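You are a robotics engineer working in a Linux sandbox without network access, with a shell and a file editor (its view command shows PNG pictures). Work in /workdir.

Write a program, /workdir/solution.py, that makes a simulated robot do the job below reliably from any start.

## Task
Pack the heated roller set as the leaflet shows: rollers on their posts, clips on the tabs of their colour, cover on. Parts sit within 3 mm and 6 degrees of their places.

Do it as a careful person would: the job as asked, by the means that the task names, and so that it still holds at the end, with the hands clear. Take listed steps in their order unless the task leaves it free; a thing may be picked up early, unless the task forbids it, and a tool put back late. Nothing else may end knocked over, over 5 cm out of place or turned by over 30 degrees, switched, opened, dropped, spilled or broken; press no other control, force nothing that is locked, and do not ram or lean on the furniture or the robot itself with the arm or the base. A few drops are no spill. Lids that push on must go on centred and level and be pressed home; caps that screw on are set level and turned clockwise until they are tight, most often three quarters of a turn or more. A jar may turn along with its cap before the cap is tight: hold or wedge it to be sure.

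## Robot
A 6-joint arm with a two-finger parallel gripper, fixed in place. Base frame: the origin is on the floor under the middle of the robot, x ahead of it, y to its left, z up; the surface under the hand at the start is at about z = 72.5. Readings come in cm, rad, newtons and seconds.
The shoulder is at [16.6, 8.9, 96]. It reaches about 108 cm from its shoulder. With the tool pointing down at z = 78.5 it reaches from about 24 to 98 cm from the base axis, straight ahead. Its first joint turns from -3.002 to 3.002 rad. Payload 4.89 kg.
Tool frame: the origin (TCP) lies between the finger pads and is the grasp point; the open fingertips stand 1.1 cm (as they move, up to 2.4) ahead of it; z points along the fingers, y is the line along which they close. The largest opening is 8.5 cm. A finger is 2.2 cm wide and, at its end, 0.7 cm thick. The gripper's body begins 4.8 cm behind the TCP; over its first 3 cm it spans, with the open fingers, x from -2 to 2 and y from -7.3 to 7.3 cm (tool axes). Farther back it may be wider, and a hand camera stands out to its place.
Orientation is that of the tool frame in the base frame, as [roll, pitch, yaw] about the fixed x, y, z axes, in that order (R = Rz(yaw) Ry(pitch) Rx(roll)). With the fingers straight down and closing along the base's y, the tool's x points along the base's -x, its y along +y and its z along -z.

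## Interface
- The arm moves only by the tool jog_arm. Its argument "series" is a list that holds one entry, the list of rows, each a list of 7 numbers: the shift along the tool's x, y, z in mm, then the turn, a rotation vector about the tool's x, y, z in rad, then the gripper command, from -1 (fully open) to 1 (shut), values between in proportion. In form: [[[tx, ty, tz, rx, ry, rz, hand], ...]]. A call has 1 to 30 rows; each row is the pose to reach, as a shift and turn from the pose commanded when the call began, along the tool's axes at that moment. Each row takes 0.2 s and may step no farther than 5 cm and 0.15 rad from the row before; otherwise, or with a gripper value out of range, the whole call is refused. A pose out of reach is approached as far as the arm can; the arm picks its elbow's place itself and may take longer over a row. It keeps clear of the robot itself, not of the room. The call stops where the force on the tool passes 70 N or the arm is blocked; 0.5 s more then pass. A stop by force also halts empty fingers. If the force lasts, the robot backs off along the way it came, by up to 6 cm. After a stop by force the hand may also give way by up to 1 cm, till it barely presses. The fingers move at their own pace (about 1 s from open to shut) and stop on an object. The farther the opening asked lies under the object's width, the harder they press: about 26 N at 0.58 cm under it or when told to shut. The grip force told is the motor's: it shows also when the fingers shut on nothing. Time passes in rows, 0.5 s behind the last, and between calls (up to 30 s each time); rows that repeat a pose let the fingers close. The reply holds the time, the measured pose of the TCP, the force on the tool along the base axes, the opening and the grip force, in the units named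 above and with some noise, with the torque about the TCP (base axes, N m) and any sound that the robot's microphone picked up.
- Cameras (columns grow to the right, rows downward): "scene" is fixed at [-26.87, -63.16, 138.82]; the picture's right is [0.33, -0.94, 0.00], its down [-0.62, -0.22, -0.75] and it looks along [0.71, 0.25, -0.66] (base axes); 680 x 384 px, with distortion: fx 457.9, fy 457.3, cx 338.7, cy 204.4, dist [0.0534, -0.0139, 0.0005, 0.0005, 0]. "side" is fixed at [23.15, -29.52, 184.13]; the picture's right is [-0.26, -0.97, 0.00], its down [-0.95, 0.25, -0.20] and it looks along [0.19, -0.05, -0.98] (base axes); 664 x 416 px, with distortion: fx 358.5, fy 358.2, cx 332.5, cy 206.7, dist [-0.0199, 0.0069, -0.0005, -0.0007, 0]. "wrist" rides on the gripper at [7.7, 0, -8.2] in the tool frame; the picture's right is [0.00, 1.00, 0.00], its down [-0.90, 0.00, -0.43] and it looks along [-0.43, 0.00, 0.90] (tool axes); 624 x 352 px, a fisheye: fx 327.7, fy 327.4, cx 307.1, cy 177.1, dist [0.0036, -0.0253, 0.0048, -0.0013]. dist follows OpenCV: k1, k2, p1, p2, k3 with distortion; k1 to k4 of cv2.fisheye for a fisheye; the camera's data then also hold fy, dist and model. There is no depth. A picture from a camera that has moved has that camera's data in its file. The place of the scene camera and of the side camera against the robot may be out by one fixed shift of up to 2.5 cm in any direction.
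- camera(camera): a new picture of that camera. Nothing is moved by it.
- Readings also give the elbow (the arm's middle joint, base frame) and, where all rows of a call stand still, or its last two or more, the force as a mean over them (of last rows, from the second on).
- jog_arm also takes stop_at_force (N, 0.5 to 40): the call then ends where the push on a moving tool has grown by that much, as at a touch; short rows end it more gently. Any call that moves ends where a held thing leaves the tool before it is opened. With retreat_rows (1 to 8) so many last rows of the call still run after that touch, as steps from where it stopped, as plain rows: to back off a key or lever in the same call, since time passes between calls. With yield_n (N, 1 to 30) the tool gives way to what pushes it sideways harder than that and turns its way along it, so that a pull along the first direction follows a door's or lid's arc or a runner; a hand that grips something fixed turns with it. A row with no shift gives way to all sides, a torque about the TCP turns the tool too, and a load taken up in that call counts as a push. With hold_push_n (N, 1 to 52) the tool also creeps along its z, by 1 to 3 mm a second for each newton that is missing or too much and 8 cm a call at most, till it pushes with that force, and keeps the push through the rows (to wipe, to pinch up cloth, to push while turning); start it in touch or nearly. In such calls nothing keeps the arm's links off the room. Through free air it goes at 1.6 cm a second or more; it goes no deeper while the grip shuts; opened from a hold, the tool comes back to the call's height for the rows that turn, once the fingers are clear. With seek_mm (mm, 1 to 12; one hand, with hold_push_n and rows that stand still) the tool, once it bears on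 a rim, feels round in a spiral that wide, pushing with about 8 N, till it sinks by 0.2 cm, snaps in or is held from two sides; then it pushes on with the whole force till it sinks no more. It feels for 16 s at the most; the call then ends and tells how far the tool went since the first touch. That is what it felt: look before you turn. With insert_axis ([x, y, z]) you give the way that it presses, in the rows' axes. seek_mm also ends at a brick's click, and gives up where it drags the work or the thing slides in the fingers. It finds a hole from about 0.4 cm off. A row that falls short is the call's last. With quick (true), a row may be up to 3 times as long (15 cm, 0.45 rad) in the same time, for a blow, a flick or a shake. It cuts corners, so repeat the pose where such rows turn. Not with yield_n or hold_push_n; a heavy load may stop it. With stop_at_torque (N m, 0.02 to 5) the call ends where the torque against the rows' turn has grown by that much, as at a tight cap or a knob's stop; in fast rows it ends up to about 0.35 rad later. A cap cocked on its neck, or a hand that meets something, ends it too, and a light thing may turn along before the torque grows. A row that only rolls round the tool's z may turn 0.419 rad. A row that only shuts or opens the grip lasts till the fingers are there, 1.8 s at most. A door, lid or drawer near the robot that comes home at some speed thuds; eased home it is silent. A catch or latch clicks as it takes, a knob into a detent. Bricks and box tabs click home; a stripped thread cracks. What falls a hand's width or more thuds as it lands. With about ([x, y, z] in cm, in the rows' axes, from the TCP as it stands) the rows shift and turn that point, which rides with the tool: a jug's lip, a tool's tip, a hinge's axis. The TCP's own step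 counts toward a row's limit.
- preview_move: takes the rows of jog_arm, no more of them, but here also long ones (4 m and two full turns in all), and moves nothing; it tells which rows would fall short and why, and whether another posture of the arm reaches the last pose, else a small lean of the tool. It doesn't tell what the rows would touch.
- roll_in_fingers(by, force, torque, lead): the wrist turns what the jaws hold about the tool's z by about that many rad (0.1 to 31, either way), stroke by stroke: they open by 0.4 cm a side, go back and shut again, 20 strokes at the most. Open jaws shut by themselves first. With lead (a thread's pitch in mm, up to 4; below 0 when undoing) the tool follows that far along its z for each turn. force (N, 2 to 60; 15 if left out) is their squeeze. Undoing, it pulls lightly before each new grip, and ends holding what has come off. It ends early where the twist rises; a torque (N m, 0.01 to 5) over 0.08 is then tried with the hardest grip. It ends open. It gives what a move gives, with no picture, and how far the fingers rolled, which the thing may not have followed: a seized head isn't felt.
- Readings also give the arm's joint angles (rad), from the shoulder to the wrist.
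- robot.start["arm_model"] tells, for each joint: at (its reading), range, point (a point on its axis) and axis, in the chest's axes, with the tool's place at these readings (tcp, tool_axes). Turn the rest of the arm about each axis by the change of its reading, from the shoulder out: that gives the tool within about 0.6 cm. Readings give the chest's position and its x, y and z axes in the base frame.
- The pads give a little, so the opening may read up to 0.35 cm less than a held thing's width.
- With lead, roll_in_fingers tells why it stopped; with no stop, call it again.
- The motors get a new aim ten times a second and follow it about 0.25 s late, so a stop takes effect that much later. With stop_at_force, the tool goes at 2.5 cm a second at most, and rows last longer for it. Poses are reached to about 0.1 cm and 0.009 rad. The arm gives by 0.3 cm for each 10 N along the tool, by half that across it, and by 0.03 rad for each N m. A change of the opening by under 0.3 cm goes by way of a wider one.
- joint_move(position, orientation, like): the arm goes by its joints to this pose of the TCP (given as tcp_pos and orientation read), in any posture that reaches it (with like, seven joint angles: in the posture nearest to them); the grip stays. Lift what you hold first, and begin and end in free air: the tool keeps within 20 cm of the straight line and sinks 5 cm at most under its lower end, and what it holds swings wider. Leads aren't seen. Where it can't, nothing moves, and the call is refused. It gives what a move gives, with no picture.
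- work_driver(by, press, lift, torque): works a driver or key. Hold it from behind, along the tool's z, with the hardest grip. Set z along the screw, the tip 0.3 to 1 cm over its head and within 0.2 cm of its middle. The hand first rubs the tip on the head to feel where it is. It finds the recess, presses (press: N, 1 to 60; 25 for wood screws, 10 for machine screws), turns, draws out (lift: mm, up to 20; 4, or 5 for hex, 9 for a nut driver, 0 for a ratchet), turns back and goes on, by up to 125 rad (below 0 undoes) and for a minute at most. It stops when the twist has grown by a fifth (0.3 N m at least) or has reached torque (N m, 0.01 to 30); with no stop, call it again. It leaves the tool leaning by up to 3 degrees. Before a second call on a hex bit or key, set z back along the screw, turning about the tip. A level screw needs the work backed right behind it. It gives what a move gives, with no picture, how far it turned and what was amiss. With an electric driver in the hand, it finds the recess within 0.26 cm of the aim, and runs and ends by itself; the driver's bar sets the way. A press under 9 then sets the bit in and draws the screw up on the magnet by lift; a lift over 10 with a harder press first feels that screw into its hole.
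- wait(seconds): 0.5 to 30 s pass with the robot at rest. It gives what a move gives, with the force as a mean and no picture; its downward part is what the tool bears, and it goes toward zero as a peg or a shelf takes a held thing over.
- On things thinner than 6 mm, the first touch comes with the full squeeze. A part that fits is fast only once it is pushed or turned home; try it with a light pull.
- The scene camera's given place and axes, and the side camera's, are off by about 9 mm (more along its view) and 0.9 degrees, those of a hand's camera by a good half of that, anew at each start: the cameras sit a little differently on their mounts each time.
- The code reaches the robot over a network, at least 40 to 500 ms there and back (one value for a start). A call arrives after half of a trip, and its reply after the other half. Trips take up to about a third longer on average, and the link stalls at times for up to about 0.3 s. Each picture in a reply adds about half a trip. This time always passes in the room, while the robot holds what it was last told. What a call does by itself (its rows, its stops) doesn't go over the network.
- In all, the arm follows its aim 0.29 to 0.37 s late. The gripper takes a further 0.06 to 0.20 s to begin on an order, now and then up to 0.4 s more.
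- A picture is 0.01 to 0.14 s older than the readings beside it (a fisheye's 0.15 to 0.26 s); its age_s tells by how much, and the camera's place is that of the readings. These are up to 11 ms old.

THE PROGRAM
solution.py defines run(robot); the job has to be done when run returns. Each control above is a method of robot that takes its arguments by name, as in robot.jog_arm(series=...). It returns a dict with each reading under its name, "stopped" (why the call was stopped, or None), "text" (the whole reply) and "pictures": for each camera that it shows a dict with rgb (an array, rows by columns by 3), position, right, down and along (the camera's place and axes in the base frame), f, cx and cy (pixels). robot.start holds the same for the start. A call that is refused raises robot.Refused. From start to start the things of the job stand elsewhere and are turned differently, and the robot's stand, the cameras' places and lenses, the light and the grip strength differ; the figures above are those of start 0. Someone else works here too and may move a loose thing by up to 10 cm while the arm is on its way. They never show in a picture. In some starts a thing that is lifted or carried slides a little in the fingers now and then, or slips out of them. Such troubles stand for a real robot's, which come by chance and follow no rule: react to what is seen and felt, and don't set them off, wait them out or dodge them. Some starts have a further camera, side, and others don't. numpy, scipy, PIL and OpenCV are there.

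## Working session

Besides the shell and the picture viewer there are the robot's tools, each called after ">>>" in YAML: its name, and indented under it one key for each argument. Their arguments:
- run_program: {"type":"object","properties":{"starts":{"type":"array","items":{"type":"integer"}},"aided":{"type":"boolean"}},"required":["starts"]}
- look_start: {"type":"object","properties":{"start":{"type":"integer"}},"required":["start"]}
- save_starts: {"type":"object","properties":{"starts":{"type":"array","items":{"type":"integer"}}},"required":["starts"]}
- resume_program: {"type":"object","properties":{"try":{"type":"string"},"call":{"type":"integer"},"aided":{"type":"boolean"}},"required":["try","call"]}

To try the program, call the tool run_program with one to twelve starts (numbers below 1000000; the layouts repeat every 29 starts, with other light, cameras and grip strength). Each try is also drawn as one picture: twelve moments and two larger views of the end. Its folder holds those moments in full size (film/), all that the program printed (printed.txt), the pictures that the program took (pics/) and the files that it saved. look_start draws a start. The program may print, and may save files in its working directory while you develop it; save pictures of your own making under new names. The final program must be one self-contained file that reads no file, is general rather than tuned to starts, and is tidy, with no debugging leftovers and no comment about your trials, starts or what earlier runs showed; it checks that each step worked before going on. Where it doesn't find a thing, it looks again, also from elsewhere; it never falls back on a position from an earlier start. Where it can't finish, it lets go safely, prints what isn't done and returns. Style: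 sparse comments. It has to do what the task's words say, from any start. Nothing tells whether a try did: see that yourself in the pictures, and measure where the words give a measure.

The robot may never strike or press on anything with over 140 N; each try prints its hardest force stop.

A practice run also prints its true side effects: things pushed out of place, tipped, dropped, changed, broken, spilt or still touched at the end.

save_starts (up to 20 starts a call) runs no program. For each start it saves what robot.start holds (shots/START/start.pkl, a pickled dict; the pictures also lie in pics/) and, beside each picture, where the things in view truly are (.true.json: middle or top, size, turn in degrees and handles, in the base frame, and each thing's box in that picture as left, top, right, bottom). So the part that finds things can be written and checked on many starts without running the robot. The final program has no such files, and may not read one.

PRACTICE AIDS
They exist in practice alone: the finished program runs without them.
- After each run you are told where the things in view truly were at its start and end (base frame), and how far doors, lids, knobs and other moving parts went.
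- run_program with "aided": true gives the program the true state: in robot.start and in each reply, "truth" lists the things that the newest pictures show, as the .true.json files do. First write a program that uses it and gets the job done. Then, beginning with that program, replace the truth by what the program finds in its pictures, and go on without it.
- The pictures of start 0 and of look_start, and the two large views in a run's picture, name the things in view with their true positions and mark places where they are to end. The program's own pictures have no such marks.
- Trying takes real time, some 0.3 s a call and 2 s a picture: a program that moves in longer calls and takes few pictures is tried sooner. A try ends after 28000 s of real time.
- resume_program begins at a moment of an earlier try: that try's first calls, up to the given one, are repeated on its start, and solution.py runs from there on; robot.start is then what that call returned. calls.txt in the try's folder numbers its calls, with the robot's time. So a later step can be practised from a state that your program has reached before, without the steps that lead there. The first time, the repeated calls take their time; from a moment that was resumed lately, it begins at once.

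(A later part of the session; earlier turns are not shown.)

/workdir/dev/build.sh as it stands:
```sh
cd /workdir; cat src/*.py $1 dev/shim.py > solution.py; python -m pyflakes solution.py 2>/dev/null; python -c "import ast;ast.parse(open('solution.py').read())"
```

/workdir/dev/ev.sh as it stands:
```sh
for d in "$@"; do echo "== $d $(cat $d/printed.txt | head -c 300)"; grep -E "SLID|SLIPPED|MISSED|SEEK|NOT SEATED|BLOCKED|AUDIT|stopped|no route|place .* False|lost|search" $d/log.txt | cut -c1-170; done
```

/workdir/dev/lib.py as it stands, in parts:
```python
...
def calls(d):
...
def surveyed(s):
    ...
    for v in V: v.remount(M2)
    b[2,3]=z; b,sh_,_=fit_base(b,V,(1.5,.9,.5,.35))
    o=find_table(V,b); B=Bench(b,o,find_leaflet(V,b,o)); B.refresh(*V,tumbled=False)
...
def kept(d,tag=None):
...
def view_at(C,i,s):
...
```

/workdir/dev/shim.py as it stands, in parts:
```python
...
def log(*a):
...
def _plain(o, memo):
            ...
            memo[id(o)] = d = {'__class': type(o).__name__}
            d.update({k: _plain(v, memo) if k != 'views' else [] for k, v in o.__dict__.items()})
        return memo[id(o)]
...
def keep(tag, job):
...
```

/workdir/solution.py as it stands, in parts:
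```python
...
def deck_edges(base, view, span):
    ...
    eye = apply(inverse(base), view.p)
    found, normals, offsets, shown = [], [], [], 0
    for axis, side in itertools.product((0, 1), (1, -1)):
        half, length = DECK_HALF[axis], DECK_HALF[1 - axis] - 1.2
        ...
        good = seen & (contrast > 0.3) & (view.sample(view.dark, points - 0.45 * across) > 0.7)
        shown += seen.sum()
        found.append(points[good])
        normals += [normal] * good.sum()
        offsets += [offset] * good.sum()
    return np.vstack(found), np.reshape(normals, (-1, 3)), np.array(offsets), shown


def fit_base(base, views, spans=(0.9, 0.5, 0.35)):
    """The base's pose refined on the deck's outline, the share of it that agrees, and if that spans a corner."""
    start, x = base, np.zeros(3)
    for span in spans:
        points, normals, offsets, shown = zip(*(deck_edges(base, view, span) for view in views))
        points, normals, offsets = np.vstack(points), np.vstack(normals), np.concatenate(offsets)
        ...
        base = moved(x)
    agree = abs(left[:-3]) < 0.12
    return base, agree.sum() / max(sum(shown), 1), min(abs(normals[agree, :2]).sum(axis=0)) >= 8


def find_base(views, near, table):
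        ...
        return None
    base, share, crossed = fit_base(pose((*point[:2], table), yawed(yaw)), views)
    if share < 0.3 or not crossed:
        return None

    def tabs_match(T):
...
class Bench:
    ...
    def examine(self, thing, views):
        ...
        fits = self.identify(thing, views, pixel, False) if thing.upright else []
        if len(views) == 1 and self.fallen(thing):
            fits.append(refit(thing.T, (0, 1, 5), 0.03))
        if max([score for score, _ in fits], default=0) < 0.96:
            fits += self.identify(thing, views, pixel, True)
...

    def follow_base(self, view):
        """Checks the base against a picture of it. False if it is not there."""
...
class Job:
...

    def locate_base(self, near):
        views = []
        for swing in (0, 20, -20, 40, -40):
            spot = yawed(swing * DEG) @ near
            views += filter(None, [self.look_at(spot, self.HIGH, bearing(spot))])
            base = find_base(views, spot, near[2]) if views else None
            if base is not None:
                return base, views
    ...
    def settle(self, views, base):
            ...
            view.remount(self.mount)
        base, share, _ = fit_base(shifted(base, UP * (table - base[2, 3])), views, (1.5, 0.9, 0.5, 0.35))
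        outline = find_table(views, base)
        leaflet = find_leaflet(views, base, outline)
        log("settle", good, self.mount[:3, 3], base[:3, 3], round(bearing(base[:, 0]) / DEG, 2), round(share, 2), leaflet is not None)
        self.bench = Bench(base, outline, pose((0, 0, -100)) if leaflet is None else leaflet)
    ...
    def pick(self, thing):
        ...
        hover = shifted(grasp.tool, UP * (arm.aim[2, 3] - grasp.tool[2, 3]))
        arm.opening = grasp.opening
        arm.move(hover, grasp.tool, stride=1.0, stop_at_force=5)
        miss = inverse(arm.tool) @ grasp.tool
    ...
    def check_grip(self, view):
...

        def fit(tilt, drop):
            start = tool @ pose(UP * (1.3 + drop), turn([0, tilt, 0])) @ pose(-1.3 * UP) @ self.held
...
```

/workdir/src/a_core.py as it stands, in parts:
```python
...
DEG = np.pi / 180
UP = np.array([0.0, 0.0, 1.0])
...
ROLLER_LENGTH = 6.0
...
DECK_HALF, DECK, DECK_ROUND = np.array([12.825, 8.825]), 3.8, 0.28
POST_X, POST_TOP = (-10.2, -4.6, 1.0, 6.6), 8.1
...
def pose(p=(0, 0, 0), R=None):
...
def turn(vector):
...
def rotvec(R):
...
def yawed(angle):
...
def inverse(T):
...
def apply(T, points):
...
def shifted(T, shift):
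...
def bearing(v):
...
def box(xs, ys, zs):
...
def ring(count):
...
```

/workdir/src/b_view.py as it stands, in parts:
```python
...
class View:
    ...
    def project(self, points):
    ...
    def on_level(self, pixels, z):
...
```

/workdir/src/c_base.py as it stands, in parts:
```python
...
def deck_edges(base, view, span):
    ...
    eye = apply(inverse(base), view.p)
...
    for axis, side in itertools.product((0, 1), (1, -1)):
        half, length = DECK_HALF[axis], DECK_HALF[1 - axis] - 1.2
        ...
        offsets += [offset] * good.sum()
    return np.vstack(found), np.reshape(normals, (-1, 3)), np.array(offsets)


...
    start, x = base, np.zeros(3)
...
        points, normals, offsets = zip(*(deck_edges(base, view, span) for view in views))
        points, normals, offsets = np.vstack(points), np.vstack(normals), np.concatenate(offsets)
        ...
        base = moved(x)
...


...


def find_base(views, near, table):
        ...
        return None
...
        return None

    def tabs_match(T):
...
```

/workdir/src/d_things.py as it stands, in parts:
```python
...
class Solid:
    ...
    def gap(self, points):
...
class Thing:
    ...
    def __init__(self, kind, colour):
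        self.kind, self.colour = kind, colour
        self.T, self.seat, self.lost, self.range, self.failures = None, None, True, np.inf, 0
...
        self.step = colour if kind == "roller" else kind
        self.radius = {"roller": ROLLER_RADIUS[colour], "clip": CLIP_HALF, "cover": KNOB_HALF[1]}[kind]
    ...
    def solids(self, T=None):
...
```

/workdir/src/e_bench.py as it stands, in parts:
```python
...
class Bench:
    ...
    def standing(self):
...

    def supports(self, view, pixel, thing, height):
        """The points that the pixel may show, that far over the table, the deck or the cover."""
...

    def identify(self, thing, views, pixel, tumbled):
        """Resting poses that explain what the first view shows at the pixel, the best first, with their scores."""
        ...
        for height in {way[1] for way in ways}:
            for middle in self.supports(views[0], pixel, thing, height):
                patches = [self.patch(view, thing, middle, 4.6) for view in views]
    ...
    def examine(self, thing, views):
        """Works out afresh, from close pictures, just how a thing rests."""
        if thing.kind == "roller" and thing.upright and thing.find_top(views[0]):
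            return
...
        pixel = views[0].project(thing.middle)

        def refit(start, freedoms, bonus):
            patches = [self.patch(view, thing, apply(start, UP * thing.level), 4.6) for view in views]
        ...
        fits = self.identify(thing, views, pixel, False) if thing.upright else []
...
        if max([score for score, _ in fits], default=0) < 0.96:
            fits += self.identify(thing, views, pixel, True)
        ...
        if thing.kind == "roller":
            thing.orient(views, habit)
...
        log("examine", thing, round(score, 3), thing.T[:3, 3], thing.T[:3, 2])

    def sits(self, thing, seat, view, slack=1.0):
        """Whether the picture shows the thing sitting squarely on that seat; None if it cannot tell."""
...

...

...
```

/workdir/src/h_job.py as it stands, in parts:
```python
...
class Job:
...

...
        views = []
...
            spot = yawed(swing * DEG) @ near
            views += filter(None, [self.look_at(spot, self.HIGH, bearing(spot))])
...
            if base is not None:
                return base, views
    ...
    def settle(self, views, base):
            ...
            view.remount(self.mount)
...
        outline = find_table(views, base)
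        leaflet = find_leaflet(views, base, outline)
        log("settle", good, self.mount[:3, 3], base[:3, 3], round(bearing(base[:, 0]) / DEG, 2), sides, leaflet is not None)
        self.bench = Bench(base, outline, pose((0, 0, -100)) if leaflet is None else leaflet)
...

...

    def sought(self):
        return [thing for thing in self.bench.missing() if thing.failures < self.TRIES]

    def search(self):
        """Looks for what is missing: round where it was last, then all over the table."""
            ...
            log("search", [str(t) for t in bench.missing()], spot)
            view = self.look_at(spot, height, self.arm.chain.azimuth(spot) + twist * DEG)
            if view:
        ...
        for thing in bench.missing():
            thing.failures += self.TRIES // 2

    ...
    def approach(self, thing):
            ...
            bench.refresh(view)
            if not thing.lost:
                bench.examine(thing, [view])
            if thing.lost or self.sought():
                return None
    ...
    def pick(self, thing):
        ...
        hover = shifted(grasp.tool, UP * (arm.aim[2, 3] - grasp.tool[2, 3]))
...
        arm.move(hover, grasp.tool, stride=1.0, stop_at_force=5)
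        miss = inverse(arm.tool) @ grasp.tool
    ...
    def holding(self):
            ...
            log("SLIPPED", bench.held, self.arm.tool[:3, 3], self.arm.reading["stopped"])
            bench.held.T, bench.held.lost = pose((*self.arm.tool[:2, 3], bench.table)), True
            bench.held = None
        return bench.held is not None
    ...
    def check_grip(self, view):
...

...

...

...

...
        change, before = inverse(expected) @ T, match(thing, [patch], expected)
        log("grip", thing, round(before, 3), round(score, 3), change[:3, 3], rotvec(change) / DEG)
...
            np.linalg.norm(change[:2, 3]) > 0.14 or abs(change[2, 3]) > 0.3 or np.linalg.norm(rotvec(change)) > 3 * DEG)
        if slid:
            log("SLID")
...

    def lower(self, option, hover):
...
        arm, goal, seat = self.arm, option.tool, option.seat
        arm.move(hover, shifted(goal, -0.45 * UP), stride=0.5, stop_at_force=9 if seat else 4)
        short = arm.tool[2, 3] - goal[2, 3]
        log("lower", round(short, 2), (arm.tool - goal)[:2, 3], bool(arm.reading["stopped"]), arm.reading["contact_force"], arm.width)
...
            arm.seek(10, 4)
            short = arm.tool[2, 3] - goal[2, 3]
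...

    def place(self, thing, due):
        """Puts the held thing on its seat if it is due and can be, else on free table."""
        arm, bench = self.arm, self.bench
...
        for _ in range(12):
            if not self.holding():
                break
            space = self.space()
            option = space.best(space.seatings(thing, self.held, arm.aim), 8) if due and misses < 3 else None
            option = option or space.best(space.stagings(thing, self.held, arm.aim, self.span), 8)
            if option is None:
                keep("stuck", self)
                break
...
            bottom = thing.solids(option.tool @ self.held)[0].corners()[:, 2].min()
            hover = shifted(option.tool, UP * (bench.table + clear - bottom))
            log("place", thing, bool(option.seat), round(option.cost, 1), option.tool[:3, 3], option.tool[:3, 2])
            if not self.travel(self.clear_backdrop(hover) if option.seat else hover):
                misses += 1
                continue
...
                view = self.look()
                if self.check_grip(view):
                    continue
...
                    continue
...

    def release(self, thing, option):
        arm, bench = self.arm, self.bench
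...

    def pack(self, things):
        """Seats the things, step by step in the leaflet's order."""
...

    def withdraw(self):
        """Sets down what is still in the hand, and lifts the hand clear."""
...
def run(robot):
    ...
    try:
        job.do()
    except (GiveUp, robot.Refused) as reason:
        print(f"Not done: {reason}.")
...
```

```bash
cd /workdir; python - <<'E'
def sub(p,a,b):
    s=open(p).read(); assert s.count(a)==1,(p,a,s.count(a)); open(p,'w').write(s.replace(a,b))
p='src/c_base.py'
sub(p,'''    found, normals, offsets, shown = [], [], [], 0
''','''    found, normals, offsets = [], [], []
''')
sub(p,'''        shown += seen.sum()
''','')
sub(p,'np.array(offsets), shown','np.array(offsets)')
sub(p,'''def fit_base(base, views, spans=(0.9, 0.5, 0.35)):
    """The base's pose refined on the deck's outline, the share of it that agrees, and if that spans a corner."""
    start, x = base, np.zeros(3)
    for span in spans:
        points, normals, offsets, shown = zip(''','''def fit_base(base, views):
    """The base's pose refined on the deck's outline, and how many points agree on each of its sides."""
    start, x = base, np.zeros(3)
    for span in (0.9, 0.5, 0.35):
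        points, normals, offsets = zip(''')
sub(p,'''    agree = abs(left[:-3]) < 0.12
    return base, agree.sum() / max(sum(shown), 1), min(abs(normals[agree, :2]).sum(axis=0)) >= 8
''','''    return base, (normals[abs(left[:-3]) < 0.12] @ ring(4).T > 0.5).sum(axis=0)


def spans_corner(sides, least):
    return min(sides[:2] + sides[2:]) >= least
''')
sub(p,'''    base, share, crossed = fit_base(pose((*point[:2], table), yawed(yaw)), views)
    if share < 0.3 or not crossed:
        return None
''','''    rough = pose((*point[:2], table), yawed(yaw))
    base, sides = max((fit_base(rough @ pose(shift), views) for shift in box((0, 1.2, -1.2, 2.4, -2.4), (0, 1.2, -1.2), [0])),
                      key=lambda fit: np.sqrt(fit[1]).sum())
    log("find_base", round(value, 2), sides)
    if not spans_corner(sides, 20):
        return None
''')
p='src/e_bench.py'
s=open(p).read(); i=s.index('    def follow_base')
s=s[:i]+'''    def shows_base(self, view):
        """Whether the picture bears out the base's place."""
        base, sides = fit_base(self.base, [view])
        log("base", (inverse(self.base) @ base)[:2, 3], round(self.base_shift(base), 2), sides)
        return spans_corner(sides, 8) and self.base_shift(base) < 0.35

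    def base_shift(self, base):
        corners = self.body()[1].corners()
        return np.linalg.norm(apply(base @ inverse(self.base), corners) - corners, axis=1).max()
'''
open(p,'w').write(s)
sub(p,'''            return
        pixel = views[0].project(thing.middle)
''','''            return
        views = (views + [view for view, middle in thing.views if np.linalg.norm(middle - thing.middle) < 0.6])[:4]
        pixel = views[0].project(thing.middle)
''')
sub(p,'''        if len(views) == 1 and self.fallen(thing):
            fits.append(refit(thing.T, (0, 1, 5), 0.03))
''','''        if thing.views and self.fallen(thing):
            fits.append(refit(thing.T, (0, 1, 5), 0.01))
''')
sub(p,'''            thing.orient(views, habit)
''','''            thing.orient(views, habit)
        thing.views = [] if thing.lost else [(view, thing.middle) for view in views]
''')
sub('src/d_things.py','''        self.step = colour''','''        self.views = []
        self.step = colour''')
sub('dev/shim.py',"for k, v in o.__dict__.items()})","if k != 'views' else [] for k, v in o.__dict__.items()})")

p='src/h_job.py'
sub(p,'''        base, share, _ = fit_base(shifted(base, UP * (table - base[2, 3])), views, (1.5, 0.9, 0.5, 0.35))
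''','''        found = find_base(views, base[:3, 3], table)
        base, sides = fit_base(pose((*base[:2, 3], table), base[:3, :3]) if found is None else found, views)
''')
sub(p,'round(share, 2), leaflet is not None)','sides, leaflet is not None)')
sub(p,'''        return good

''','''        return good and min(sides) >= 20

    def recheck_base(self):
        base = self.locate_base(self.bench.base[:3, 3], 3)[0]
        log("RECHECK", self.bench.base_shift(base))
        if self.bench.base_shift(base) > 0.25:
            self.bench.move_base(base)

''')
sub(p,'''    def locate_base(self, near):
        views = []
        for swing in (0, 20, -20, 40, -40):
            spot = yawed(swing * DEG) @ near
            views += filter(None, [self.look_at(spot, self.HIGH, bearing(spot))])
            base = find_base(views, spot, near[2]) if views else None
''','''    def locate_base(self, near, least=1):
        views = []
        for swing in (0, 10, -10, 25, -25, 42, -42):
            spot = yawed(swing * DEG) @ near
            views += filter(None, [self.look_at(spot, self.HIGH, bearing(spot))])
            base = find_base(views, spot, near[2]) if len(views) >= least else None
''')
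s=open(p).read()
i=s.index('        def fit(tilt, drop):'); j=s.index('        if slid:')
s=s[:i]+'''        def fit(freedoms, tilt, drop):
            start = shifted(tool @ pose(1.3 * UP, turn([0, tilt, 0])) @ pose(-1.3 * UP) @ self.held, -drop * UP)
            return fit_outline(thing, [patch], start, freedoms, plumb_axes(tool[:3, 1]), (3, 1, 1)[-len(freedoms):])

        def best(freedoms, tilts):
            return max((fit(freedoms, tilt, drop) for tilt in tilts for drop in (0, 1.0)), key=lambda f: f[0])

        def clearly_better(score, other):
            return score > 0.85 and 1 - score < (0.5 if thing.kind == "roller" else 0.35) * (1 - other)

        score, T = best([2], [0])
        if thing.kind != "cover" and score < 0.975:
            free = best([0, 2, 4], (0, 0.35, -0.35))
            score, T = free if clearly_better(free[0], score) else (score, T)
        change, before = inverse(expected) @ T, match(thing, [patch], expected)
        log("grip", thing, round(before, 3), round(score, 3), change[:3, 3], rotvec(change) / DEG)
        slid = clearly_better(score, before) and (
            np.linalg.norm(change[:2, 3]) > 0.14 or abs(change[2, 3]) > 0.3 or np.linalg.norm(rotvec(change)) > 3 * DEG)
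'''+s[j:]
i=s.index('    def lower('); j=s.index('    def release(')
s=s[:i]+'''    def lower(self, option, hover):
        """Lowers the held thing till it rests. True if that is at the depth where it should, allowing for a slide."""
        arm, goal, seat = self.arm, option.tool, option.seat
        arm.move(hover, shifted(goal, -0.45 * UP), stride=0.5, stop_at_force=9 if seat else 4)
        short = arm.tool[2, 3] - goal[2, 3]
        log("lower", round(short, 2), (arm.tool - goal)[:2, 3], bool(arm.reading["stopped"]), arm.reading["contact_force"], arm.width)
        if seat and seat.kind != "clip" and 0.45 * seat.depth < short < seat.depth + 1.3 and self.holding():
            arm.seek(10, 4)
            short = arm.tool[2, 3] - goal[2, 3]
            log("SEEK", round(short, 2), (arm.tool - goal)[:2, 3], arm.reading["stopped"])
        return self.holding() and short < 1.3

    def place(self, thing, due):
        """Puts the held thing on its seat if it is due and can be, else on free table."""
        arm, bench = self.arm, self.bench
        misses, rechecked = 0, False
        for _ in range(12):
            if not self.holding():
                break
            space = self.space()
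            option = space.best(space.seatings(thing, self.held, arm.aim), 8) if due and misses < 3 else None
            option = option or space.best(space.stagings(thing, self.held, arm.aim, self.span), 8)
            if option is None:
                keep("stuck", self)
                break
            clear = 7.6 if not option.seat else POST_TOP + 1.3 if thing.kind == "clip" else DECK + ROLLER_LENGTH + 1.1
            bottom = thing.solids(option.tool @ self.held)[0].corners()[:, 2].min()
            hover = shifted(option.tool, UP * (bench.table + clear - bottom))
            log("place", thing, bool(option.seat), round(option.cost, 1), option.tool[:3, 3], option.tool[:3, 2])
            if not self.travel(self.clear_backdrop(hover) if option.seat else hover):
                misses += 1
                continue
            if option.seat or misses:
                view = self.look()
                if self.check_grip(view):
                    continue
                if option.seat and thing.kind != "cover" and not rechecked and (misses or not bench.shows_base(view)):
                    self.recheck_base()
                    rechecked = True
                    continue
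            if self.lower(option, hover) or misses > 4 and self.holding():
                return self.release(thing, option)
            if self.holding():
                misses += 1
                arm.move(hover)
        if self.holding():
            raise GiveUp(f"{thing} could not be put down")

'''+s[j:]
open(p,'w').write(s)
sub(p,'''        arm.opening = grasp.opening
        arm.move(hover, grasp.tool''','''        arm.opening, thing.views = grasp.opening, []
        arm.move(hover, grasp.tool''')
E
grep -n "release" src/h_job.py
```

```text
305:                return self.release(thing, option)
312:    def release(self, thing, option):
323:        keep("released", self)
```

```bash
cd /workdir; cat > dev/sub.py <<'E'
def sub(p,a,b):
    p='/workdir/src/'+p; s=open(p).read(); assert s.count(a)==1,(p,a,s.count(a)); open(p,'w').write(s.replace(a,b))
def between(p,a,b,new):
    p='/workdir/src/'+p; s=open(p).read(); i=s.index(a); j=s.index(b,i) if b else len(s); open(p,'w').write(s[:i]+new+s[j:])
E
cd dev; python - <<'E'
from sub import *
sub('d_things.py','''        self.T, self.seat, self.lost, self.range, self.failures = None, None, True, np.inf, 0
        self.views = []
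''','''        self.T, self.seat, self.lost, self.range, self.views = None, None, True, np.inf, []
        self.attempts = self.searches = 0
''')
between('e_bench.py','    def supports(','    def identify(','''    def supports(self, view, pixel, thing, height, tumbled):
        """The points that the pixel may show, that far over the table, the deck, the rollers or the cover."""
        cover, deck = self.things[-1], self.body()[1]
        lowest = view.on_level(pixel, self.table + height)

        def beside(solid, point):
            return solid.gap(np.r_[point[:2], solid.top - 0.1])

        if thing.kind == "cover":
            points = [view.on_level(pixel, self.table + height + lift) for lift in (3, 5, 7.5, DECK + ROLLER_LENGTH)]
            return [lowest] + [point for point in points if tumbled and beside(deck, point) < 14]
        raised = [deck] + (cover.solids()[:1] if cover in self.standing() else [])
        points = [view.on_level(pixel, solid.top + height) for solid in raised]
        points = [point for point, solid in zip(points, raised) if beside(solid, point) < 0]
        return points if points and beside(deck, lowest) < 0 else [lowest] + points

''')
sub('e_bench.py','self.supports(views[0], pixel, thing, height):','self.supports(views[0], pixel, thing, height, tumbled):')
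sub('e_bench.py','''just how a thing rests."""
        if thing.kind == "roller" and thing.upright and thing.find_top(views[0]):
            return
''','''just how a thing rests. False if that takes more pictures."""
        if thing.kind == "roller" and thing.upright and thing.find_top(views[0]):
            return True
''')
sub('e_bench.py','''thing.T[:3, 3], thing.T[:3, 2])

    def sits''','''thing.T[:3, 3], thing.T[:3, 2], len(views))
        return thing.lost or len(views) > 1 or score > 0.96 and not self.fallen(thing)

    def sits''')
p='h_job.py'
sub(p,'if thing.failures < self.TRIES]\n\n    def search','if thing.searches < 2]\n\n    def search')
sub(p,'''            view = self.look_at(spot, height, self.arm''','''            view = self.look_at(spot, height + 10 * bench.things[-1].lost, self.arm''')
sub(p,'thing.failures += self.TRIES // 2','thing.searches += 1')
sub(p,'''            if not thing.lost:
                bench.examine(thing, [view])
''','''            if not thing.lost and not bench.examine(thing, [view]):
                self.inspect(thing)
''')
sub(p,'''            bench.held.T, bench.held.lost = pose((*self.arm.tool[:2, 3], bench.table)), True
''','''            bench.held.T, bench.held.lost = self.arm.tool @ self.held, True
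''')
between(p,'    def pack(','    def withdraw(','''    def audit(self):
        """Checks that the parts still sit as they were put."""
        bench = self.bench
        view = self.look_at(apply(bench.base, (3, -3, 0)), 33, bearing(bench.base[:, 1]))
        keep("audit", self)
        for part in bench.things[:-1]:
            seat = part.seat
            if not (view and bench.sits(part, seat, view, 1.4)) and self.sits_close(part, seat, 1.4) is False:
                log("AUDIT", part)
                part.seat = None
        return all(part.seat for part in bench.things[:-1])

    def choose(self):
        """The handiest thing of the leaflet's first unfinished step, or None if it has yet to be found."""
        todo = [thing for thing in self.bench.things if not thing.seat]
        step = [thing for thing in todo if thing.step == todo[0].step and thing.attempts < self.TRIES]
        known = [thing for thing in step if not thing.lost]
        if not known and not set(step) & set(self.sought()):
            raise GiveUp(f"{todo[0]} could not be {'found' if todo[0].lost else 'seated'}")

        def cost(thing):
            grasp = self.plan_grasp(thing)
            return 2 * thing.attempts + (grasp.cost if grasp else 50)

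        return min(known, key=cost, default=None)

    def pack(self):
        bench = self.bench
        while not all(thing.seat for thing in bench.things):
            self.search()
            thing = self.choose()
            if thing is None or thing.kind == "cover" and not bench.fallen(thing) and not self.audit():
                continue
            thing.attempts += 1
            self.take_over(thing)
            if thing.seat or thing.lost:
                continue
            if self.plan_grasp(thing) is None:
                self.make_room(thing)
            elif self.pick(thing):
                self.place(thing, due=not bench.fallen(thing))

''')
sub(p,'''        job.do()
''','''        job.survey()
        job.pack()
''')
E
cd ..; sh dev/build.sh; grep -n "failures" src/*.py; cd dev; sed -i 's/b\[2,3\]=z; b,sh_,_=fit_base(b,V,(1.5,.9,.5,.35))/b=find_base(V,b[:3,3],z)/' lib.py; cat > t26.py <<'E'
from lib import *
for d in sorted(glob.glob('../runs/012_*')):
    C=calls(d)[:200]; _,n,s=kept(d,'survey')[0]; base=s['bench'].base
    V=[view_at(C,i,s) for i in range(n+1) if C[i][0]=='camera']; t=time.time()
    b=find_base(V,base[:3,3],base[2,3]); print(d[-2:],(inverse(base)@b)[:2,3],round(time.time()-t,1))
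    if d[-2:]=='49':
        for n in (128,132): print((inverse(base)@find_base([view_at(C,n,s)],base[:3,3],base[2,3]))[:2,3])
E
python t26.py | paste - - 
```

```text
find_base 1.39 [101 175 144 204]	47 [-2.07  0.  ] 2.8
find_base 1.37 [ 97 207 194 273]	48 [ 0. -0.] 2.6
find_base 1.53 [ 95 283 188 247]	49 [-0.  0.] 2.1
find_base 0.88 [37 59  9  2]	[ 0.02 -0.05]
find_base 0.92 [38 59 12  0]	[-0.02 -0.03]
find_base 1.46 [103 197 174 259]	50 [0. 0.] 2.6
find_base 1.53 [ 99 257 208 236]	51 [0. 0.] 2.9
find_base 1.47 [102 221 170 234]	52 [0. 0.] 3.1
find_base 1.48 [ 90 176 180 214]	53 [0. 0.] 3.5
find_base 1.53 [ 85 187 167 211]	54 [-0. -0.] 2.0
find_base 1.4 [ 95 289 163 229]	55 [-0.  0.] 3.1
find_base 1.51 [105 240 165 257]	56 [-0.  0.] 2.5
find_base 1.46 [106 216 140 217]	57 [ 0. -0.] 2.6
find_base 1.39 [112 227 182 234]	59 [-0.  0.] 2.4
```

>>> run_program:
  starts: [47,48,49,52,60,61,62,63,65,66]

```text
start 47: the program ran to its end; ended at 527 s after 228 calls; force stops 0; side effects: none; picture: runs/013_start47/film.png
truly, at the start (base frame, cm): large roller middle [25.7, -58.0, 75.5], turned 126.0 degrees; large roller middle [19.0, -66.0, 75.5], turned 44.0 degrees; large roller middle [44.8, -55.2, 75.5], turned 179.0 degrees; large roller middle [51.4, -58.7, 75.5], turned -146.0 degrees; medium roller middle [65.0, -71.8, 75.5], turned -118.0 degrees; medium roller middle [64.8, -60.3, 75.5], turned 98.0 degrees; medium roller middle [29.5, -70.8, 75.5], turned 51.0 degrees; medium roller middle [36.0, -78.8, 75.5], turned 156.0 degrees; small roller middle [56.7, -64.2, 75.5], turned -28.0 degrees; small roller middle [71.5, -55.4, 75.5], turned -146.0 degrees; small roller middle [56.8, -87.2, 75.5], turned 97.0 degrees; small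 roller middle [51.3, -74.5, 75.5], turned 18.0 degrees; roller clip middle [91.8, 1.2, 74.2], turned -55.0 degrees; roller clip middle [81.8, -1.5, 74.2], turned -29.0 degrees; roller clip middle [63.3, -15.1, 74.2], turned 150.0 degrees; roller clip middle [67.9, -16.8, 74.2], turned 105.0 degrees
truly, at the end (base frame, cm): large roller middle [61.8, -50.1, 79.3], turned -140.0 degrees; large roller middle [69.8, -42.0, 79.3], turned 89.0 degrees; large roller middle [65.8, -46.1, 79.3], turned -166.0 degrees; large roller middle [73.7, -38.2, 79.3], turned -131.0 degrees; medium roller middle [69.6, -34.1, 79.3], turned -72.0 degrees; medium roller middle [65.6, -38.0, 79.3], turned 113.0 degrees; medium roller middle [57.8, -45.9, 79.3], turned 96.0 degrees; medium roller middle [61.7, -41.9, 79.3], turned -179.0 degrees; small roller middle [53.9, -42.2, 79.3], turned 8.0 degrees; small roller middle [61.8, -34.2, 79.3], turned -160.0 degrees; small roller middle [65.8, -30.2, 79.3], turned 83.0 degrees; small roller middle [57.9, -38.2, 79.3], turned 43.0 degrees; roller clip middle [60.2, -54.2, 78.0], turned -135.0 degrees; roller clip middle [58.0, -52.1, 78.0], turned -135.0 degrees; roller clip middle [54.0, -48.0, 78.0], turned 45.0 degrees; roller clip middle [55.9, -50.1, 78.0], turned 45.0 degrees

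start 48: the program ran to its end; ended at 583 s after 269 calls; force stops 0; side effects: none; picture: runs/013_start48/film.png
truly, at the start (base frame, cm): large roller middle [46.4, -41.1, 75.5], turned -36.0 degrees; large roller middle [36.1, -17.8, 75.5], turned -103.0 degrees; large roller middle [33.0, -35.5, 75.5], turned -61.0 degrees; large roller middle [65.3, -31.3, 75.5], turned 134.0 degrees; medium roller middle [52.0, 6.5, 75.5], turned -110.0 degrees; medium roller middle [40.3, -11.4, 75.5], turned -78.0 degrees; medium roller middle [45.4, -27.5, 75.5], turned -71.0 degrees; medium roller middle [52.2, -25.2, 75.5], turned 31.0 degrees; small roller middle [55.6, -59.8, 75.5], turned -143.0 degrees; small roller middle [62.2, 4.9, 75.5], turned -117.0 degrees; small roller middle [30.4, -43.8, 75.5], turned -107.0 degrees; small roller middle [39.2, -33.6, 75.5], turned 149.0 degrees; roller clip middle [67.3, 11.1, 74.2], turned 43.0 degrees; roller clip middle [87.0, 27.0, 74.2], turned -44.0 degrees; roller clip middle [52.1, -0.2, 74.2], turned 111.0 degrees; roller clip middle [92.8, 33.4, 74.2], turned -175.0 degrees
truly, at the end (base frame, cm): large roller middle [73.3, -10.2, 79.3], turned -1.0 degrees; large roller middle [69.3, -14.2, 79.3], turned -98.0 degrees; large roller middle [77.3, -6.2, 79.3], turned -46.0 degrees; large roller middle [65.4, -18.2, 79.3], turned -151.0 degrees; medium roller middle [65.3, -10.1, 79.3], turned -144.0 degrees; medium roller middle [73.2, -2.3, 79.3], turned -73.0 degrees; medium roller middle [61.3, -14.1, 79.3], turned -76.0 degrees; medium roller middle [69.3, -6.1, 79.3], turned 46.0 degrees; small roller middle [61.5, -6.3, 79.3], turned -127.0 degrees; small roller middle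 [65.5, -2.3, 79.3], turned -82.0 degrees; small roller middle [57.5, -10.2, 79.3], turned -43.0 degrees; small roller middle [69.4, 1.6, 79.3], turned -174.0 degrees; roller clip middle [61.5, -20.2, 78.0], turned 45.0 degrees; roller clip middle [63.6, -22.3, 78.0], turned -135.0 degrees; roller clip middle [57.5, -16.2, 78.0], turned 45.0 degrees; roller clip middle [59.5, -18.3, 78.0], turned -135.0 degrees
Not done: the cover could not be seated.
Not done: the cover is not in its place.

start 49: the program ran to its end; ended at 518 s after 184 calls; force stops 0; side effects: hr large on the floor; picture: runs/013_start49/film.png
truly, at the start (base frame, cm): large roller middle [27.3, -73.1, 75.5], turned 178.0 degrees; large roller middle [34.1, -82.1, 75.5], turned -164.0 degrees; large roller middle [42.3, -96.7, 75.5], turned 4.0 degrees; large roller middle [34.9, -93.1, 75.5], turned 7.0 degrees; medium roller middle [47.7, -75.5, 75.5], turned -140.0 degrees; medium roller middle [32.9, -65.5, 75.5], turned 71.0 degrees; medium roller middle [40.0, -64.8, 75.5], turned 142.0 degrees; medium roller middle [8.8, -73.8, 75.5], turned -61.0 degrees; small roller middle [22.5, -91.1, 75.5], turned -31.0 degrees; small roller middle [46.5, -80.9, 75.5], turned -96.0 degrees; small roller middle [25.5, -63.6, 75.5], turned -163.0 degrees; small roller middle [19.6, -84.0, 75.5], turned 94.0 degrees; roller clip middle [50.4, -39.9, 74.2], turned 71.0 degrees; roller clip middle [65.6, -30.4, 74.2], turned 133.0 degrees; roller clip middle [42.6, -50.4, 74.2], turned 73.0 degrees; roller clip middle [79.2, -9.2, 74.2], turned 74.0 degrees
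truly, at the end (base frame, cm): large roller middle [58.7, -60.2, 79.3], turned -177.0 degrees; large roller middle [54.8, -64.2, 79.3], turned -79.0 degrees; large roller middle [-9.0, -59.5, 1.8], turned -153.0 degrees; large roller middle [62.8, -56.2, 79.3], turned 44.0 degrees; medium roller middle [47.7, -75.5, 75.5], turned -140.0 degrees; medium roller middle [32.9, -65.5, 75.5], turned 71.0 degrees; medium roller middle [40.0, -64.8, 75.5], turned 142.0 degrees; medium roller middle [8.8, -73.8, 75.5], turned -61.0 degrees; small roller middle [22.5, -91.1, 75.5], turned -31.0 degrees; small roller middle [46.5, -80.9, 75.5], turned -96.0 degrees; small roller middle [25.5, -63.6, 75.5], turned -163.0 degrees; small roller middle [19.6, -84.0, 75.5], turned 94.0 degrees; roller clip middle [51.0, -66.2, 78.0], turned 45.0 degrees; roller clip middle [53.0, -68.3, 78.0], turned 45.0 degrees; roller clip middle [46.9, -62.2, 78.0], turned 45.0 degrees; roller clip middle [48.9, -64.1, 78.0], turned 45.0 degrees
Not done: the base was not found.
Not done: a purple roller is not in its place.
Not done: a pink roller is not in its place.
Not done: a pink roller is not in its place.
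Not done: a pink roller is not in its place.
Not done: a pink roller is not in its place.
Not done: a teal roller is not in its place.
Not done: a teal roller is not in its place.
Not done: a teal roller is not in its place.
Not done: a teal roller is not in its place.
Not done: the cover is not in its place.

start 52: the program ran to its end; ended at 503 s after 219 calls; force stops 0; side effects: none; picture: runs/013_start52/film.png
truly, at the start (base frame, cm): large roller middle [14.1, -64.9, 75.5], turned 156.0 degrees; large roller middle [58.1, -64.9, 75.5], turned 29.0 degrees; large roller middle [24.9, -58.0, 75.5], turned -54.0 degrees; large roller middle [36.0, -40.3, 75.5], turned 36.0 degrees; medium roller middle [30.3, -64.0, 75.5], turned -145.0 degrees; medium roller middle [33.8, -51.1, 75.5], turned 15.0 degrees; medium roller middle [20.2, -67.6, 75.5], turned 30.0 degrees; medium roller middle [30.3, -37.6, 75.5], turned 28.0 degrees; small roller middle [43.3, -67.2, 75.5], turned -16.0 degrees; small roller middle [18.9, -51.7, 75.5], turned -90.0 degrees; small roller middle [41.5, -58.6, 75.5], turned -83.0 degrees; small roller middle [42.8, -88.5, 75.5], turned 133.0 degrees; roller clip middle [63.4, -8.6, 74.2], turned 157.0 degrees; roller clip middle [70.0, -1.7, 74.2], turned 5.0 degrees; roller clip middle [60.2, -23.9, 74.2], turned 89.0 degrees; roller clip middle [38.8, -35.5, 74.2], turned -159.0 degrees
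truly, at the end (base frame, cm): large roller middle [63.1, -41.7, 79.3], turned -159.0 degrees; large roller middle [55.3, -49.5, 79.3], turned 34.0 degrees; large roller middle [59.2, -45.7, 79.3], turned -29.0 degrees; large roller middle [51.3, -53.5, 79.3], turned 101.0 degrees; medium roller middle [55.1, -41.6, 79.3], turned -120.0 degrees; medium roller middle [59.0, -37.6, 79.3], turned -20.0 degrees; medium roller middle [51.1, -45.4, 79.3], turned 45.0 degrees; medium roller middle [47.2, -49.5, 79.3], turned 53.0 degrees; small roller middle [47.3, -41.7, 79.3], turned 9.0 degrees; small roller middle [43.3, -45.7, 79.3], turned -145.0 degrees; small roller middle [51.3, -37.7, 79.3], turned -29.0 degrees; small roller middle [55.3, -33.8, 79.3], turned 158.0 degrees; roller clip middle [49.4, -57.7, 78.0], turned 45.0 degrees; roller clip middle [47.3, -55.7, 78.0], turned -135.0 degrees; roller clip middle [45.4, -53.6, 78.0], turned 45.0 degrees; roller clip middle [43.2, -51.4, 78.0], turned -135.0 degrees

start 60: the program ran to its end; ended at 568 s after 223 calls; force stops 0; side effects: none; picture: runs/013_start60/film.png
truly, at the start (base frame, cm): large roller middle [56.2, -72.6, 75.5], turned -5.0 degrees; large roller middle [24.1, -59.5, 75.5], turned 105.0 degrees; large roller middle [36.6, -64.5, 75.5], turned -24.0 degrees; large roller middle [33.3, -82.7, 75.5], turned -29.0 degrees; medium roller middle [57.5, -34.3, 75.5], turned 177.0 degrees; medium roller middle [40.4, -49.0, 75.5], turned -177.0 degrees; medium roller middle [30.9, -69.4, 75.5], turned 12.0 degrees; medium roller middle [25.1, -78.2, 75.5], turned -169.0 degrees; small roller middle [63.0, -67.7, 75.5], turned 103.0 degrees; small roller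 middle [33.9, -50.4, 75.5], turned 60.0 degrees; small roller middle [46.6, -42.2, 75.5], turned 158.0 degrees; small roller middle [40.6, -74.1, 75.5], turned 157.0 degrees; roller clip middle [78.8, -4.2, 74.2], turned 80.0 degrees; roller clip middle [72.4, -24.9, 74.2], turned 130.0 degrees; roller clip middle [78.6, -52.4, 74.2], turned 6.0 degrees; roller clip middle [92.6, -6.0, 74.2], turned 49.0 degrees
truly, at the end (base frame, cm): large roller middle [69.7, -49.1, 79.3], turned 10.0 degrees; large roller middle [65.8, -53.1, 79.3], turned 130.0 degrees; large roller middle [73.7, -45.2, 79.3], turned -19.0 degrees; large roller middle [61.9, -57.0, 79.3], turned 66.0 degrees; medium roller middle [69.7, -41.0, 79.3], turned -158.0 degrees; medium roller middle [61.8, -49.1, 79.3], turned -172.0 degrees; medium roller middle [65.6, -45.1, 79.3], turned 37.0 degrees; medium roller middle [57.7, -53.0, 79.3], turned -124.0 degrees; small roller middle [65.9, -37.3, 79.3], turned 129.0 degrees; small roller middle [53.9, -49.1, 79.3], turned 116.0 degrees; small roller middle [61.9, -41.3, 79.3], turned 173.0 degrees; small roller middle [58.0, -45.2, 79.3], turned -178.0 degrees; roller clip middle [60.2, -61.3, 78.0], turned 45.0 degrees; roller clip middle [58.1, -59.1, 78.0], turned 45.0 degrees; roller clip middle [53.9, -55.0, 78.0], turned 45.0 degrees; roller clip middle [56.1, -57.1, 78.0], turned 45.0 degrees

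start 61: the program ran to its end; ended at 571 s after 221 calls; force stops 0; side effects: none; picture: runs/013_start61/film.png
truly, at the start (base frame, cm): large roller middle [32.1, -50.2, 75.5], turned -15.0 degrees; large roller middle [27.7, -64.7, 75.5], turned -35.0 degrees; large roller middle [40.5, -61.8, 75.5], turned -45.0 degrees; large roller middle [28.0, -73.2, 75.5], turned -51.0 degrees; medium roller middle [34.6, -35.9, 75.5], turned -159.0 degrees; medium roller middle [45.3, -58.0, 75.5], turned -96.0 degrees; medium roller middle [50.1, -80.8, 75.5], turned -14.0 degrees; medium roller middle [14.4, -64.2, 75.5], turned 47.0 degrees; small roller middle [32.7, -86.9, 75.5], turned 32.0 degrees; small roller middle [35.1, -59.3, 75.5], turned 9.0 degrees; small roller middle [53.5, -62.7, 75.5], turned 66.0 degrees; small roller middle [33.8, -66.4, 75.5], turned 93.0 degrees; roller clip middle [46.4, -30.3, 74.2], turned -2.0 degrees; roller clip middle [63.1, -17.6, 74.2], turned -115.0 degrees; roller clip middle [78.3, 0.4, 74.2], turned -56.0 degrees; roller clip middle [51.4, -17.3, 74.2], turned -92.0 degrees
truly, at the end (base frame, cm): large roller middle [54.8, -50.1, 79.3], turned 60.0 degrees; large roller middle [62.7, -42.1, 79.3], turned 0.0 degrees; large roller middle [66.7, -38.2, 79.3], turned -20.0 degrees; large roller middle [58.8, -46.0, 79.3], turned 40.0 degrees; medium roller middle [50.7, -46.0, 79.3], turned -154.0 degrees; medium roller middle [58.6, -37.9, 79.3], turned -101.0 degrees; medium roller middle [62.6, -34.0, 79.3], turned -9.0 degrees; medium roller middle [54.7, -42.0, 79.3], turned 82.0 degrees; small roller middle [58.8, -30.2, 79.3], turned 86.0 degrees; small roller middle [54.8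, -34.2, 79.3], turned 74.0 degrees; small roller middle [46.8, -42.1, 79.3], turned 130.0 degrees; small roller middle [50.9, -38.2, 79.3], turned 118.0 degrees; roller clip middle [50.9, -52.0, 78.0], turned 45.0 degrees; roller clip middle [53.0, -54.1, 78.0], turned -135.0 degrees; roller clip middle [48.9, -49.9, 78.0], turned -135.0 degrees; roller clip middle [46.9, -48.0, 78.0], turned -135.0 degrees

start 62: the program ran to its end; ended at 598 s after 265 calls; force stops 0; side effects: none; picture: runs/013_start62/film.png
truly, at the start (base frame, cm): large roller middle [43.4, -70.3, 75.5], turned 105.0 degrees; large roller middle [21.2, -50.4, 75.5], turned 118.0 degrees; large roller middle [29.3, -36.7, 75.5], turned -20.0 degrees; large roller middle [6.7, -64.6, 75.5], turned 84.0 degrees; medium roller middle [46.3, -58.9, 75.5], turned 43.0 degrees; medium roller middle [32.2, -42.7, 75.5], turned -14.0 degrees; medium roller middle [39.0, -59.3, 75.5], turned -113.0 degrees; medium roller middle [31.6, -70.3, 75.5], turned -42.0 degrees; small roller middle [34.4, -50.9, 75.5], turned -77.0 degrees; small roller middle [20.9, -69.1, 75.5], turned -108.0 degrees; small roller middle [35.4, -26.0, 75.5], turned -45.0 degrees; small roller middle [31.3, -57.5, 75.5], turned -44.0 degrees; roller clip middle [76.3, 2.4, 74.2], turned -146.0 degrees; roller clip middle [60.1, -11.5, 74.2], turned -51.0 degrees; roller clip middle [72.3, -34.3, 74.2], turned -85.0 degrees; roller clip middle [45.4, -21.4, 74.2], turned -98.0 degrees
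truly, at the end (base frame, cm): large roller middle [51.3, -46.5, 79.3], turned -170.0 degrees; large roller middle [59.2, -38.6, 79.3], turned 153.0 degrees; large roller middle [63.1, -34.6, 79.3], turned 25.0 degrees; large roller middle [55.2, -42.5, 79.3], turned 129.0 degrees; medium roller middle [55.0, -34.4, 79.3], turned 18.0 degrees; medium roller middle [59.0, -30.5, 79.3], turned -29.0 degrees; medium roller middle [51.2, -38.4, 79.3], turned -98.0 degrees; medium roller middle [47.1, -42.4, 79.3], turned 13.0 degrees; small roller middle [55.3, -26.7, 79.3], turned -42.0 degrees; small roller middle [47.3, -34.6, 79.3], turned -83.0 degrees; small roller middle [43.3, -38.6, 79.3], turned -20.0 degrees; small roller middle [51.2, -30.6, 79.3], turned -9.0 degrees; roller clip middle [49.4, -50.5, 78.0], turned -135.0 degrees; roller clip middle [47.3, -48.6, 78.0], turned -135.0 degrees; roller clip middle [43.3, -44.5, 78.0], turned -135.0 degrees; roller clip middle [45.5, -46.5, 78.0], turned -135.0 degrees

start 63: the program ran to its end; ended at 526 s after 221 calls; force stops 0; side effects: none; picture: runs/013_start63/film.png
truly, at the start (base frame, cm): large roller middle [47.3, -67.8, 75.5], turned 165.0 degrees; large roller middle [26.9, -60.0, 75.5], turned 85.0 degrees; large roller middle [13.2, -51.7, 75.5], turned -156.0 degrees; large roller middle [35.2, -76.9, 75.5], turned -8.0 degrees; medium roller middle [57.4, -52.0, 75.5], turned 127.0 degrees; medium roller middle [20.2, -44.1, 75.5], turned -10.0 degrees; medium roller middle [28.7, -68.7, 75.5], turned -50.0 degrees; medium roller middle [8.9, -62.1, 75.5], turned 1.0 degrees; small roller middle [25.0, -50.6, 75.5], turned -118.0 degrees; small roller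 middle [40.2, -56.6, 75.5], turned -3.0 degrees; small roller middle [52.1, -58.0, 75.5], turned 44.0 degrees; small roller middle [14.7, -65.6, 75.5], turned 67.0 degrees; roller clip middle [69.9, -10.7, 74.2], turned -113.0 degrees; roller clip middle [51.7, -13.5, 74.2], turned 97.0 degrees; roller clip middle [35.0, -28.9, 74.2], turned 174.0 degrees; roller clip middle [66.3, 0.3, 74.2], turned -59.0 degrees
truly, at the end (base frame, cm): large roller middle [55.7, -42.1, 79.3], turned 179.0 degrees; large roller middle [59.6, -38.1, 79.3], turned 129.0 degrees; large roller middle [47.7, -50.1, 79.3], turned -61.0 degrees; large roller middle [51.7, -46.0, 79.3], turned 16.0 degrees; medium roller middle [55.4, -34.1, 79.3], turned 141.0 degrees; medium roller middle [43.6, -45.9, 79.3], turned 35.0 degrees; medium roller middle [51.6, -38.0, 79.3], turned -25.0 degrees; medium roller middle [47.5, -41.9, 79.3], turned 36.0 degrees; small roller middle [39.8, -42.0, 79.3], turned -73.0 degrees; small roller middle [51.7, -30.2, 79.3], turned -28.0 degrees; small roller middle [47.7, -34.2, 79.3], turned 59.0 degrees; small roller middle [43.7, -38.1, 79.3], turned 92.0 degrees; roller clip middle [43.7, -52.0, 78.0], turned -135.0 degrees; roller clip middle [45.9, -54.1, 78.0], turned 45.0 degrees; roller clip middle [39.8, -48.1, 78.0], turned -135.0 degrees; roller clip middle [41.7, -50.0, 78.0], turned -135.0 degrees

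start 65: the program ran to its end; ended at 519 s after 235 calls; force stops 0; side effects: none; picture: runs/013_start65/film.png
truly, at the start (base frame, cm): large roller middle [28.8, -64.5, 75.5], turned -62.0 degrees; large roller middle [8.3, -74.4, 75.5], turned -77.0 degrees; large roller middle [17.5, -48.2, 75.5], turned 65.0 degrees; large roller middle [54.1, -58.8, 75.5], turned -34.0 degrees; medium roller middle [31.3, -49.0, 75.5], turned 73.0 degrees; medium roller middle [23.7, -51.7, 75.5], turned 74.0 degrees; medium roller middle [43.5, -61.2, 75.5], turned -160.0 degrees; medium roller middle [33.7, -76.8, 75.5], turned -28.0 degrees; small roller middle [17.2, -70.7, 75.5], turned -5.0 degrees; small roller middle [33.0, -39.2, 75.5], turned 47.0 degrees; small roller middle [40.0, -73.1, 75.5], turned 118.0 degrees; small roller middle [5.2, -58.8, 75.5], turned 112.0 degrees; roller clip middle [31.5, -32.4, 74.2], turned -158.0 degrees; roller clip middle [78.0, -0.7, 74.2], turned 60.0 degrees; roller clip middle [76.9, -11.6, 74.2], turned 42.0 degrees; roller clip middle [45.4, -18.9, 74.2], turned 50.0 degrees
truly, at the end (base frame, cm): large roller middle [47.7, -49.9, 79.3], turned 23.0 degrees; large roller middle [55.7, -42.1, 79.3], turned -32.0 degrees; large roller middle [51.7, -46.1, 79.3], turned 90.0 degrees; large roller middle [59.5, -38.2, 79.3], turned -19.0 degrees; medium roller middle [55.4, -34.0, 79.3], turned 39.0 degrees; medium roller middle [43.6, -45.9, 79.3], turned 109.0 degrees; medium roller middle [51.6, -38.0, 79.3], turned -85.0 degrees; medium roller middle [47.5, -42.0, 79.3], turned -34.0 degrees; small roller middle [43.7, -38.1, 79.3], turned 20.0 degrees; small roller middle [51.7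, -30.3, 79.3], turned 61.0 degrees; small roller middle [39.8, -42.1, 79.3], turned 152.0 degrees; small roller middle [47.7, -34.2, 79.3], turned 156.0 degrees; roller clip middle [45.9, -54.2, 78.0], turned -136.0 degrees; roller clip middle [44.0, -52.1, 78.0], turned 45.0 degrees; roller clip middle [39.7, -48.0, 78.0], turned 45.0 degrees; roller clip middle [41.8, -50.1, 78.0], turned 45.0 degrees

start 66: the program ran to its end; ended at 593 s after 229 calls; force stops 0; side effects: none; picture: runs/013_start66/film.png
truly, at the start (base frame, cm): large roller middle [28.4, -51.8, 75.5], turned 154.0 degrees; large roller middle [22.4, -77.9, 75.5], turned -155.0 degrees; large roller middle [11.2, -55.4, 75.5], turned 49.0 degrees; large roller middle [29.6, -41.1, 75.5], turned 119.0 degrees; medium roller middle [35.0, -69.7, 75.5], turned 37.0 degrees; medium roller middle [19.3, -40.4, 75.5], turned 85.0 degrees; medium roller middle [25.7, -61.5, 75.5], turned 24.0 degrees; medium roller middle [4.4, -67.8, 75.5], turned -130.0 degrees; small roller middle [33.5, -61.9, 75.5], turned -32.0 degrees; small roller middle [55.1, -54.5, 75.5], turned -99.0 degrees; small roller middle [8.0, -59.3, 75.5], turned -79.0 degrees; small roller middle [31.6, -57.2, 75.5], turned 123.0 degrees; roller clip middle [76.6, 5.3, 74.2], turned 48.0 degrees; roller clip middle [64.7, -2.6, 74.2], turned -104.0 degrees; roller clip middle [24.1, -42.5, 74.2], turned -166.0 degrees; roller clip middle [53.7, -13.0, 74.2], turned 118.0 degrees
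truly, at the end (base frame, cm): large roller middle [51.6, -46.0, 79.3], turned -161.0 degrees; large roller middle [47.8, -50.0, 79.3], turned -60.0 degrees; large roller middle [59.6, -38.1, 79.3], turned -175.0 degrees; large roller middle [55.6, -42.1, 79.3], turned 164.0 degrees; medium roller middle [51.6, -38.0, 79.3], turned 71.0 degrees; medium roller middle [43.6, -46.0, 79.3], turned 130.0 degrees; medium roller middle [55.4, -34.0, 79.3], turned 20.0 degrees; medium roller middle [47.5, -42.0, 79.3], turned -75.0 degrees; small roller middle [43.7, -38.2, 79.3], turned 32.0 degrees; small roller middle [51.6, -30.2, 79.3], turned -83.0 degrees; small roller middle [39.8, -42.1, 79.3], turned -4.0 degrees; small roller middle [47.7, -34.1, 79.3], turned 147.0 degrees; roller clip middle [46.0, -54.1, 78.0], turned 45.0 degrees; roller clip middle [44.0, -52.1, 78.0], turned -135.0 degrees; roller clip middle [39.7, -47.9, 78.0], turned -135.0 degrees; roller clip middle [41.7, -50.0, 78.0], turned 45.0 degrees
```

```bash
cd /workdir; sh dev/ev.sh runs/013_start{47,52,60,61,62,63,65,66} | grep -v -E "  stopped|^$" | cut -c1-110; grep -c RECHECK runs/013_*/log.txt | tr '\n' ' '; echo; grep -E "cover|BLOCKED|no route" runs/013_start48/log.txt | cut -c1-130 | head; echo; tail -22 runs/013_start49/log.txt | cut -c1-150
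```

```text
== runs/013_start47 
206  488  751 SEEK 0.01 [-0.11  0.02] stopped in row 3: it sank and bears again, or is held from two sides; th
== runs/013_start52 
== runs/013_start60 
== runs/013_start61 
== runs/013_start62 
 35   99  164 MISSED [ 0.03 -0.21 -0.05]
 37  100  167 lost a teal clip [ 62.11 -17.05  72.57] 0.0
 37  100  167 search ['a teal clip'] [ 62.11 -17.05  72.57]
 91  227  330 NOT SEATED
111  282  400 place a teal clip False 1.8 [ 61.03 -13.88  76.04] [-0.  0. -1.]
== runs/013_start63 
 20   54  126 search ['a pink clip'] [ 42.78 -35.68  72.58]
== runs/013_start65 
 25   72  114 MISSED [-0.05 -0.12  0.09]
 27   73  118 lost a teal clip [ 39.54 -25.77  72.63] 0.0
 71  177  245 place a pink clip False 0.8 [75.37 -2.38 76.12] [ 0.  0. -1.]
== runs/013_start66 
runs/013_start47/log.txt:1 runs/013_start48/log.txt:0 runs/013_start49/log.txt:2 runs/013_start52/log.txt:0 runs/013_start60/log.txt:0 runs/013_start61/log.txt:0 runs/013_start62/log.txt:0 runs/013_start63/log.txt:0 runs/013_start65/log.txt:0 runs/013_start66/log.txt:1 
 20   50  110 blob the cover 1.03 [99.39  3.22 72.52] [0. 0. 1.]
 20   50  110 found the cover [99.39  3.22 72.52] [0. 0. 1.]
226  516  717 BLOCKED the cover []
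232  525  731 BLOCKED the cover []
238  535  747 BLOCKED the cover []
244  544  762 BLOCKED the cover []
250  554  773 BLOCKED the cover []
256  563  785 BLOCKED the cover []
262  572  796 BLOCKED the cover []
268  581  806 BLOCKED the cover []

144  399  560 closed 3.52 [ 0.08 -0.03 -0.05]
144  399  560 place a purple roller True 0.6 [ 56.27 -53.97  81.68] [ 0. -0. -1.]
146  402  565 grip a purple roller 0.988 0.988 [-0.    0.    0.02] [0. 0. 0.]
146  402  565 base [0.02 0.42] 0.42 [ 0  1 39  2]
152  413  585 find_base 1.01 [ 64 171  64  68]
152  413  585 RECHECK 25.674997117645397
152  413  585 place a purple roller True 0.7 [ 62.76 -56.17  81.68] [ 0.  0. -1.]
154  419  594 grip a purple roller 0.979 0.986 [0.  0.  0.1] [0. 0. 0.]
155  424  602 lower 0.02 [0.04 0.04] False [-1.0, 0.0, 8.0] 3.52
158  428  608 sits a purple roller True True 1.0 [-0.1   0.06] 0.0
160  438  623 grasp a purple roller 3.7 [ 41.84 -96.09  77.7 ] [ 0.37 -0.44 -0.82] 5.0
162  445  628 closed 3.63 [-0.04 -0.08 -0.13]
162  445  628 place a purple roller True 1.1 [ 66.69 -51.55  81.37] [-0.05 -0.57 -0.82]
164  450  637 grip a purple roller 0.985 0.987 [-0.   -0.   -0.05] [0. 0. 0.]
164  450  637 base [0.09 0.29] 0.76 [ 2 15  9  0]
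170  462  660 find_base 0.83 [90  2  2  3]
172  469  673 find_base 0.88 [119   2   3   3]
174  477  686 find_base 0.79 [148   5   2   3]
176  485  701 find_base 0.7 [0 0 0 8]
179  496  720 find_base 0.61 [ 0 48  0  0]
183  516  742   stopped: None ['heard: thud']
184  518  744   stopped: None ['heard: thud']
```

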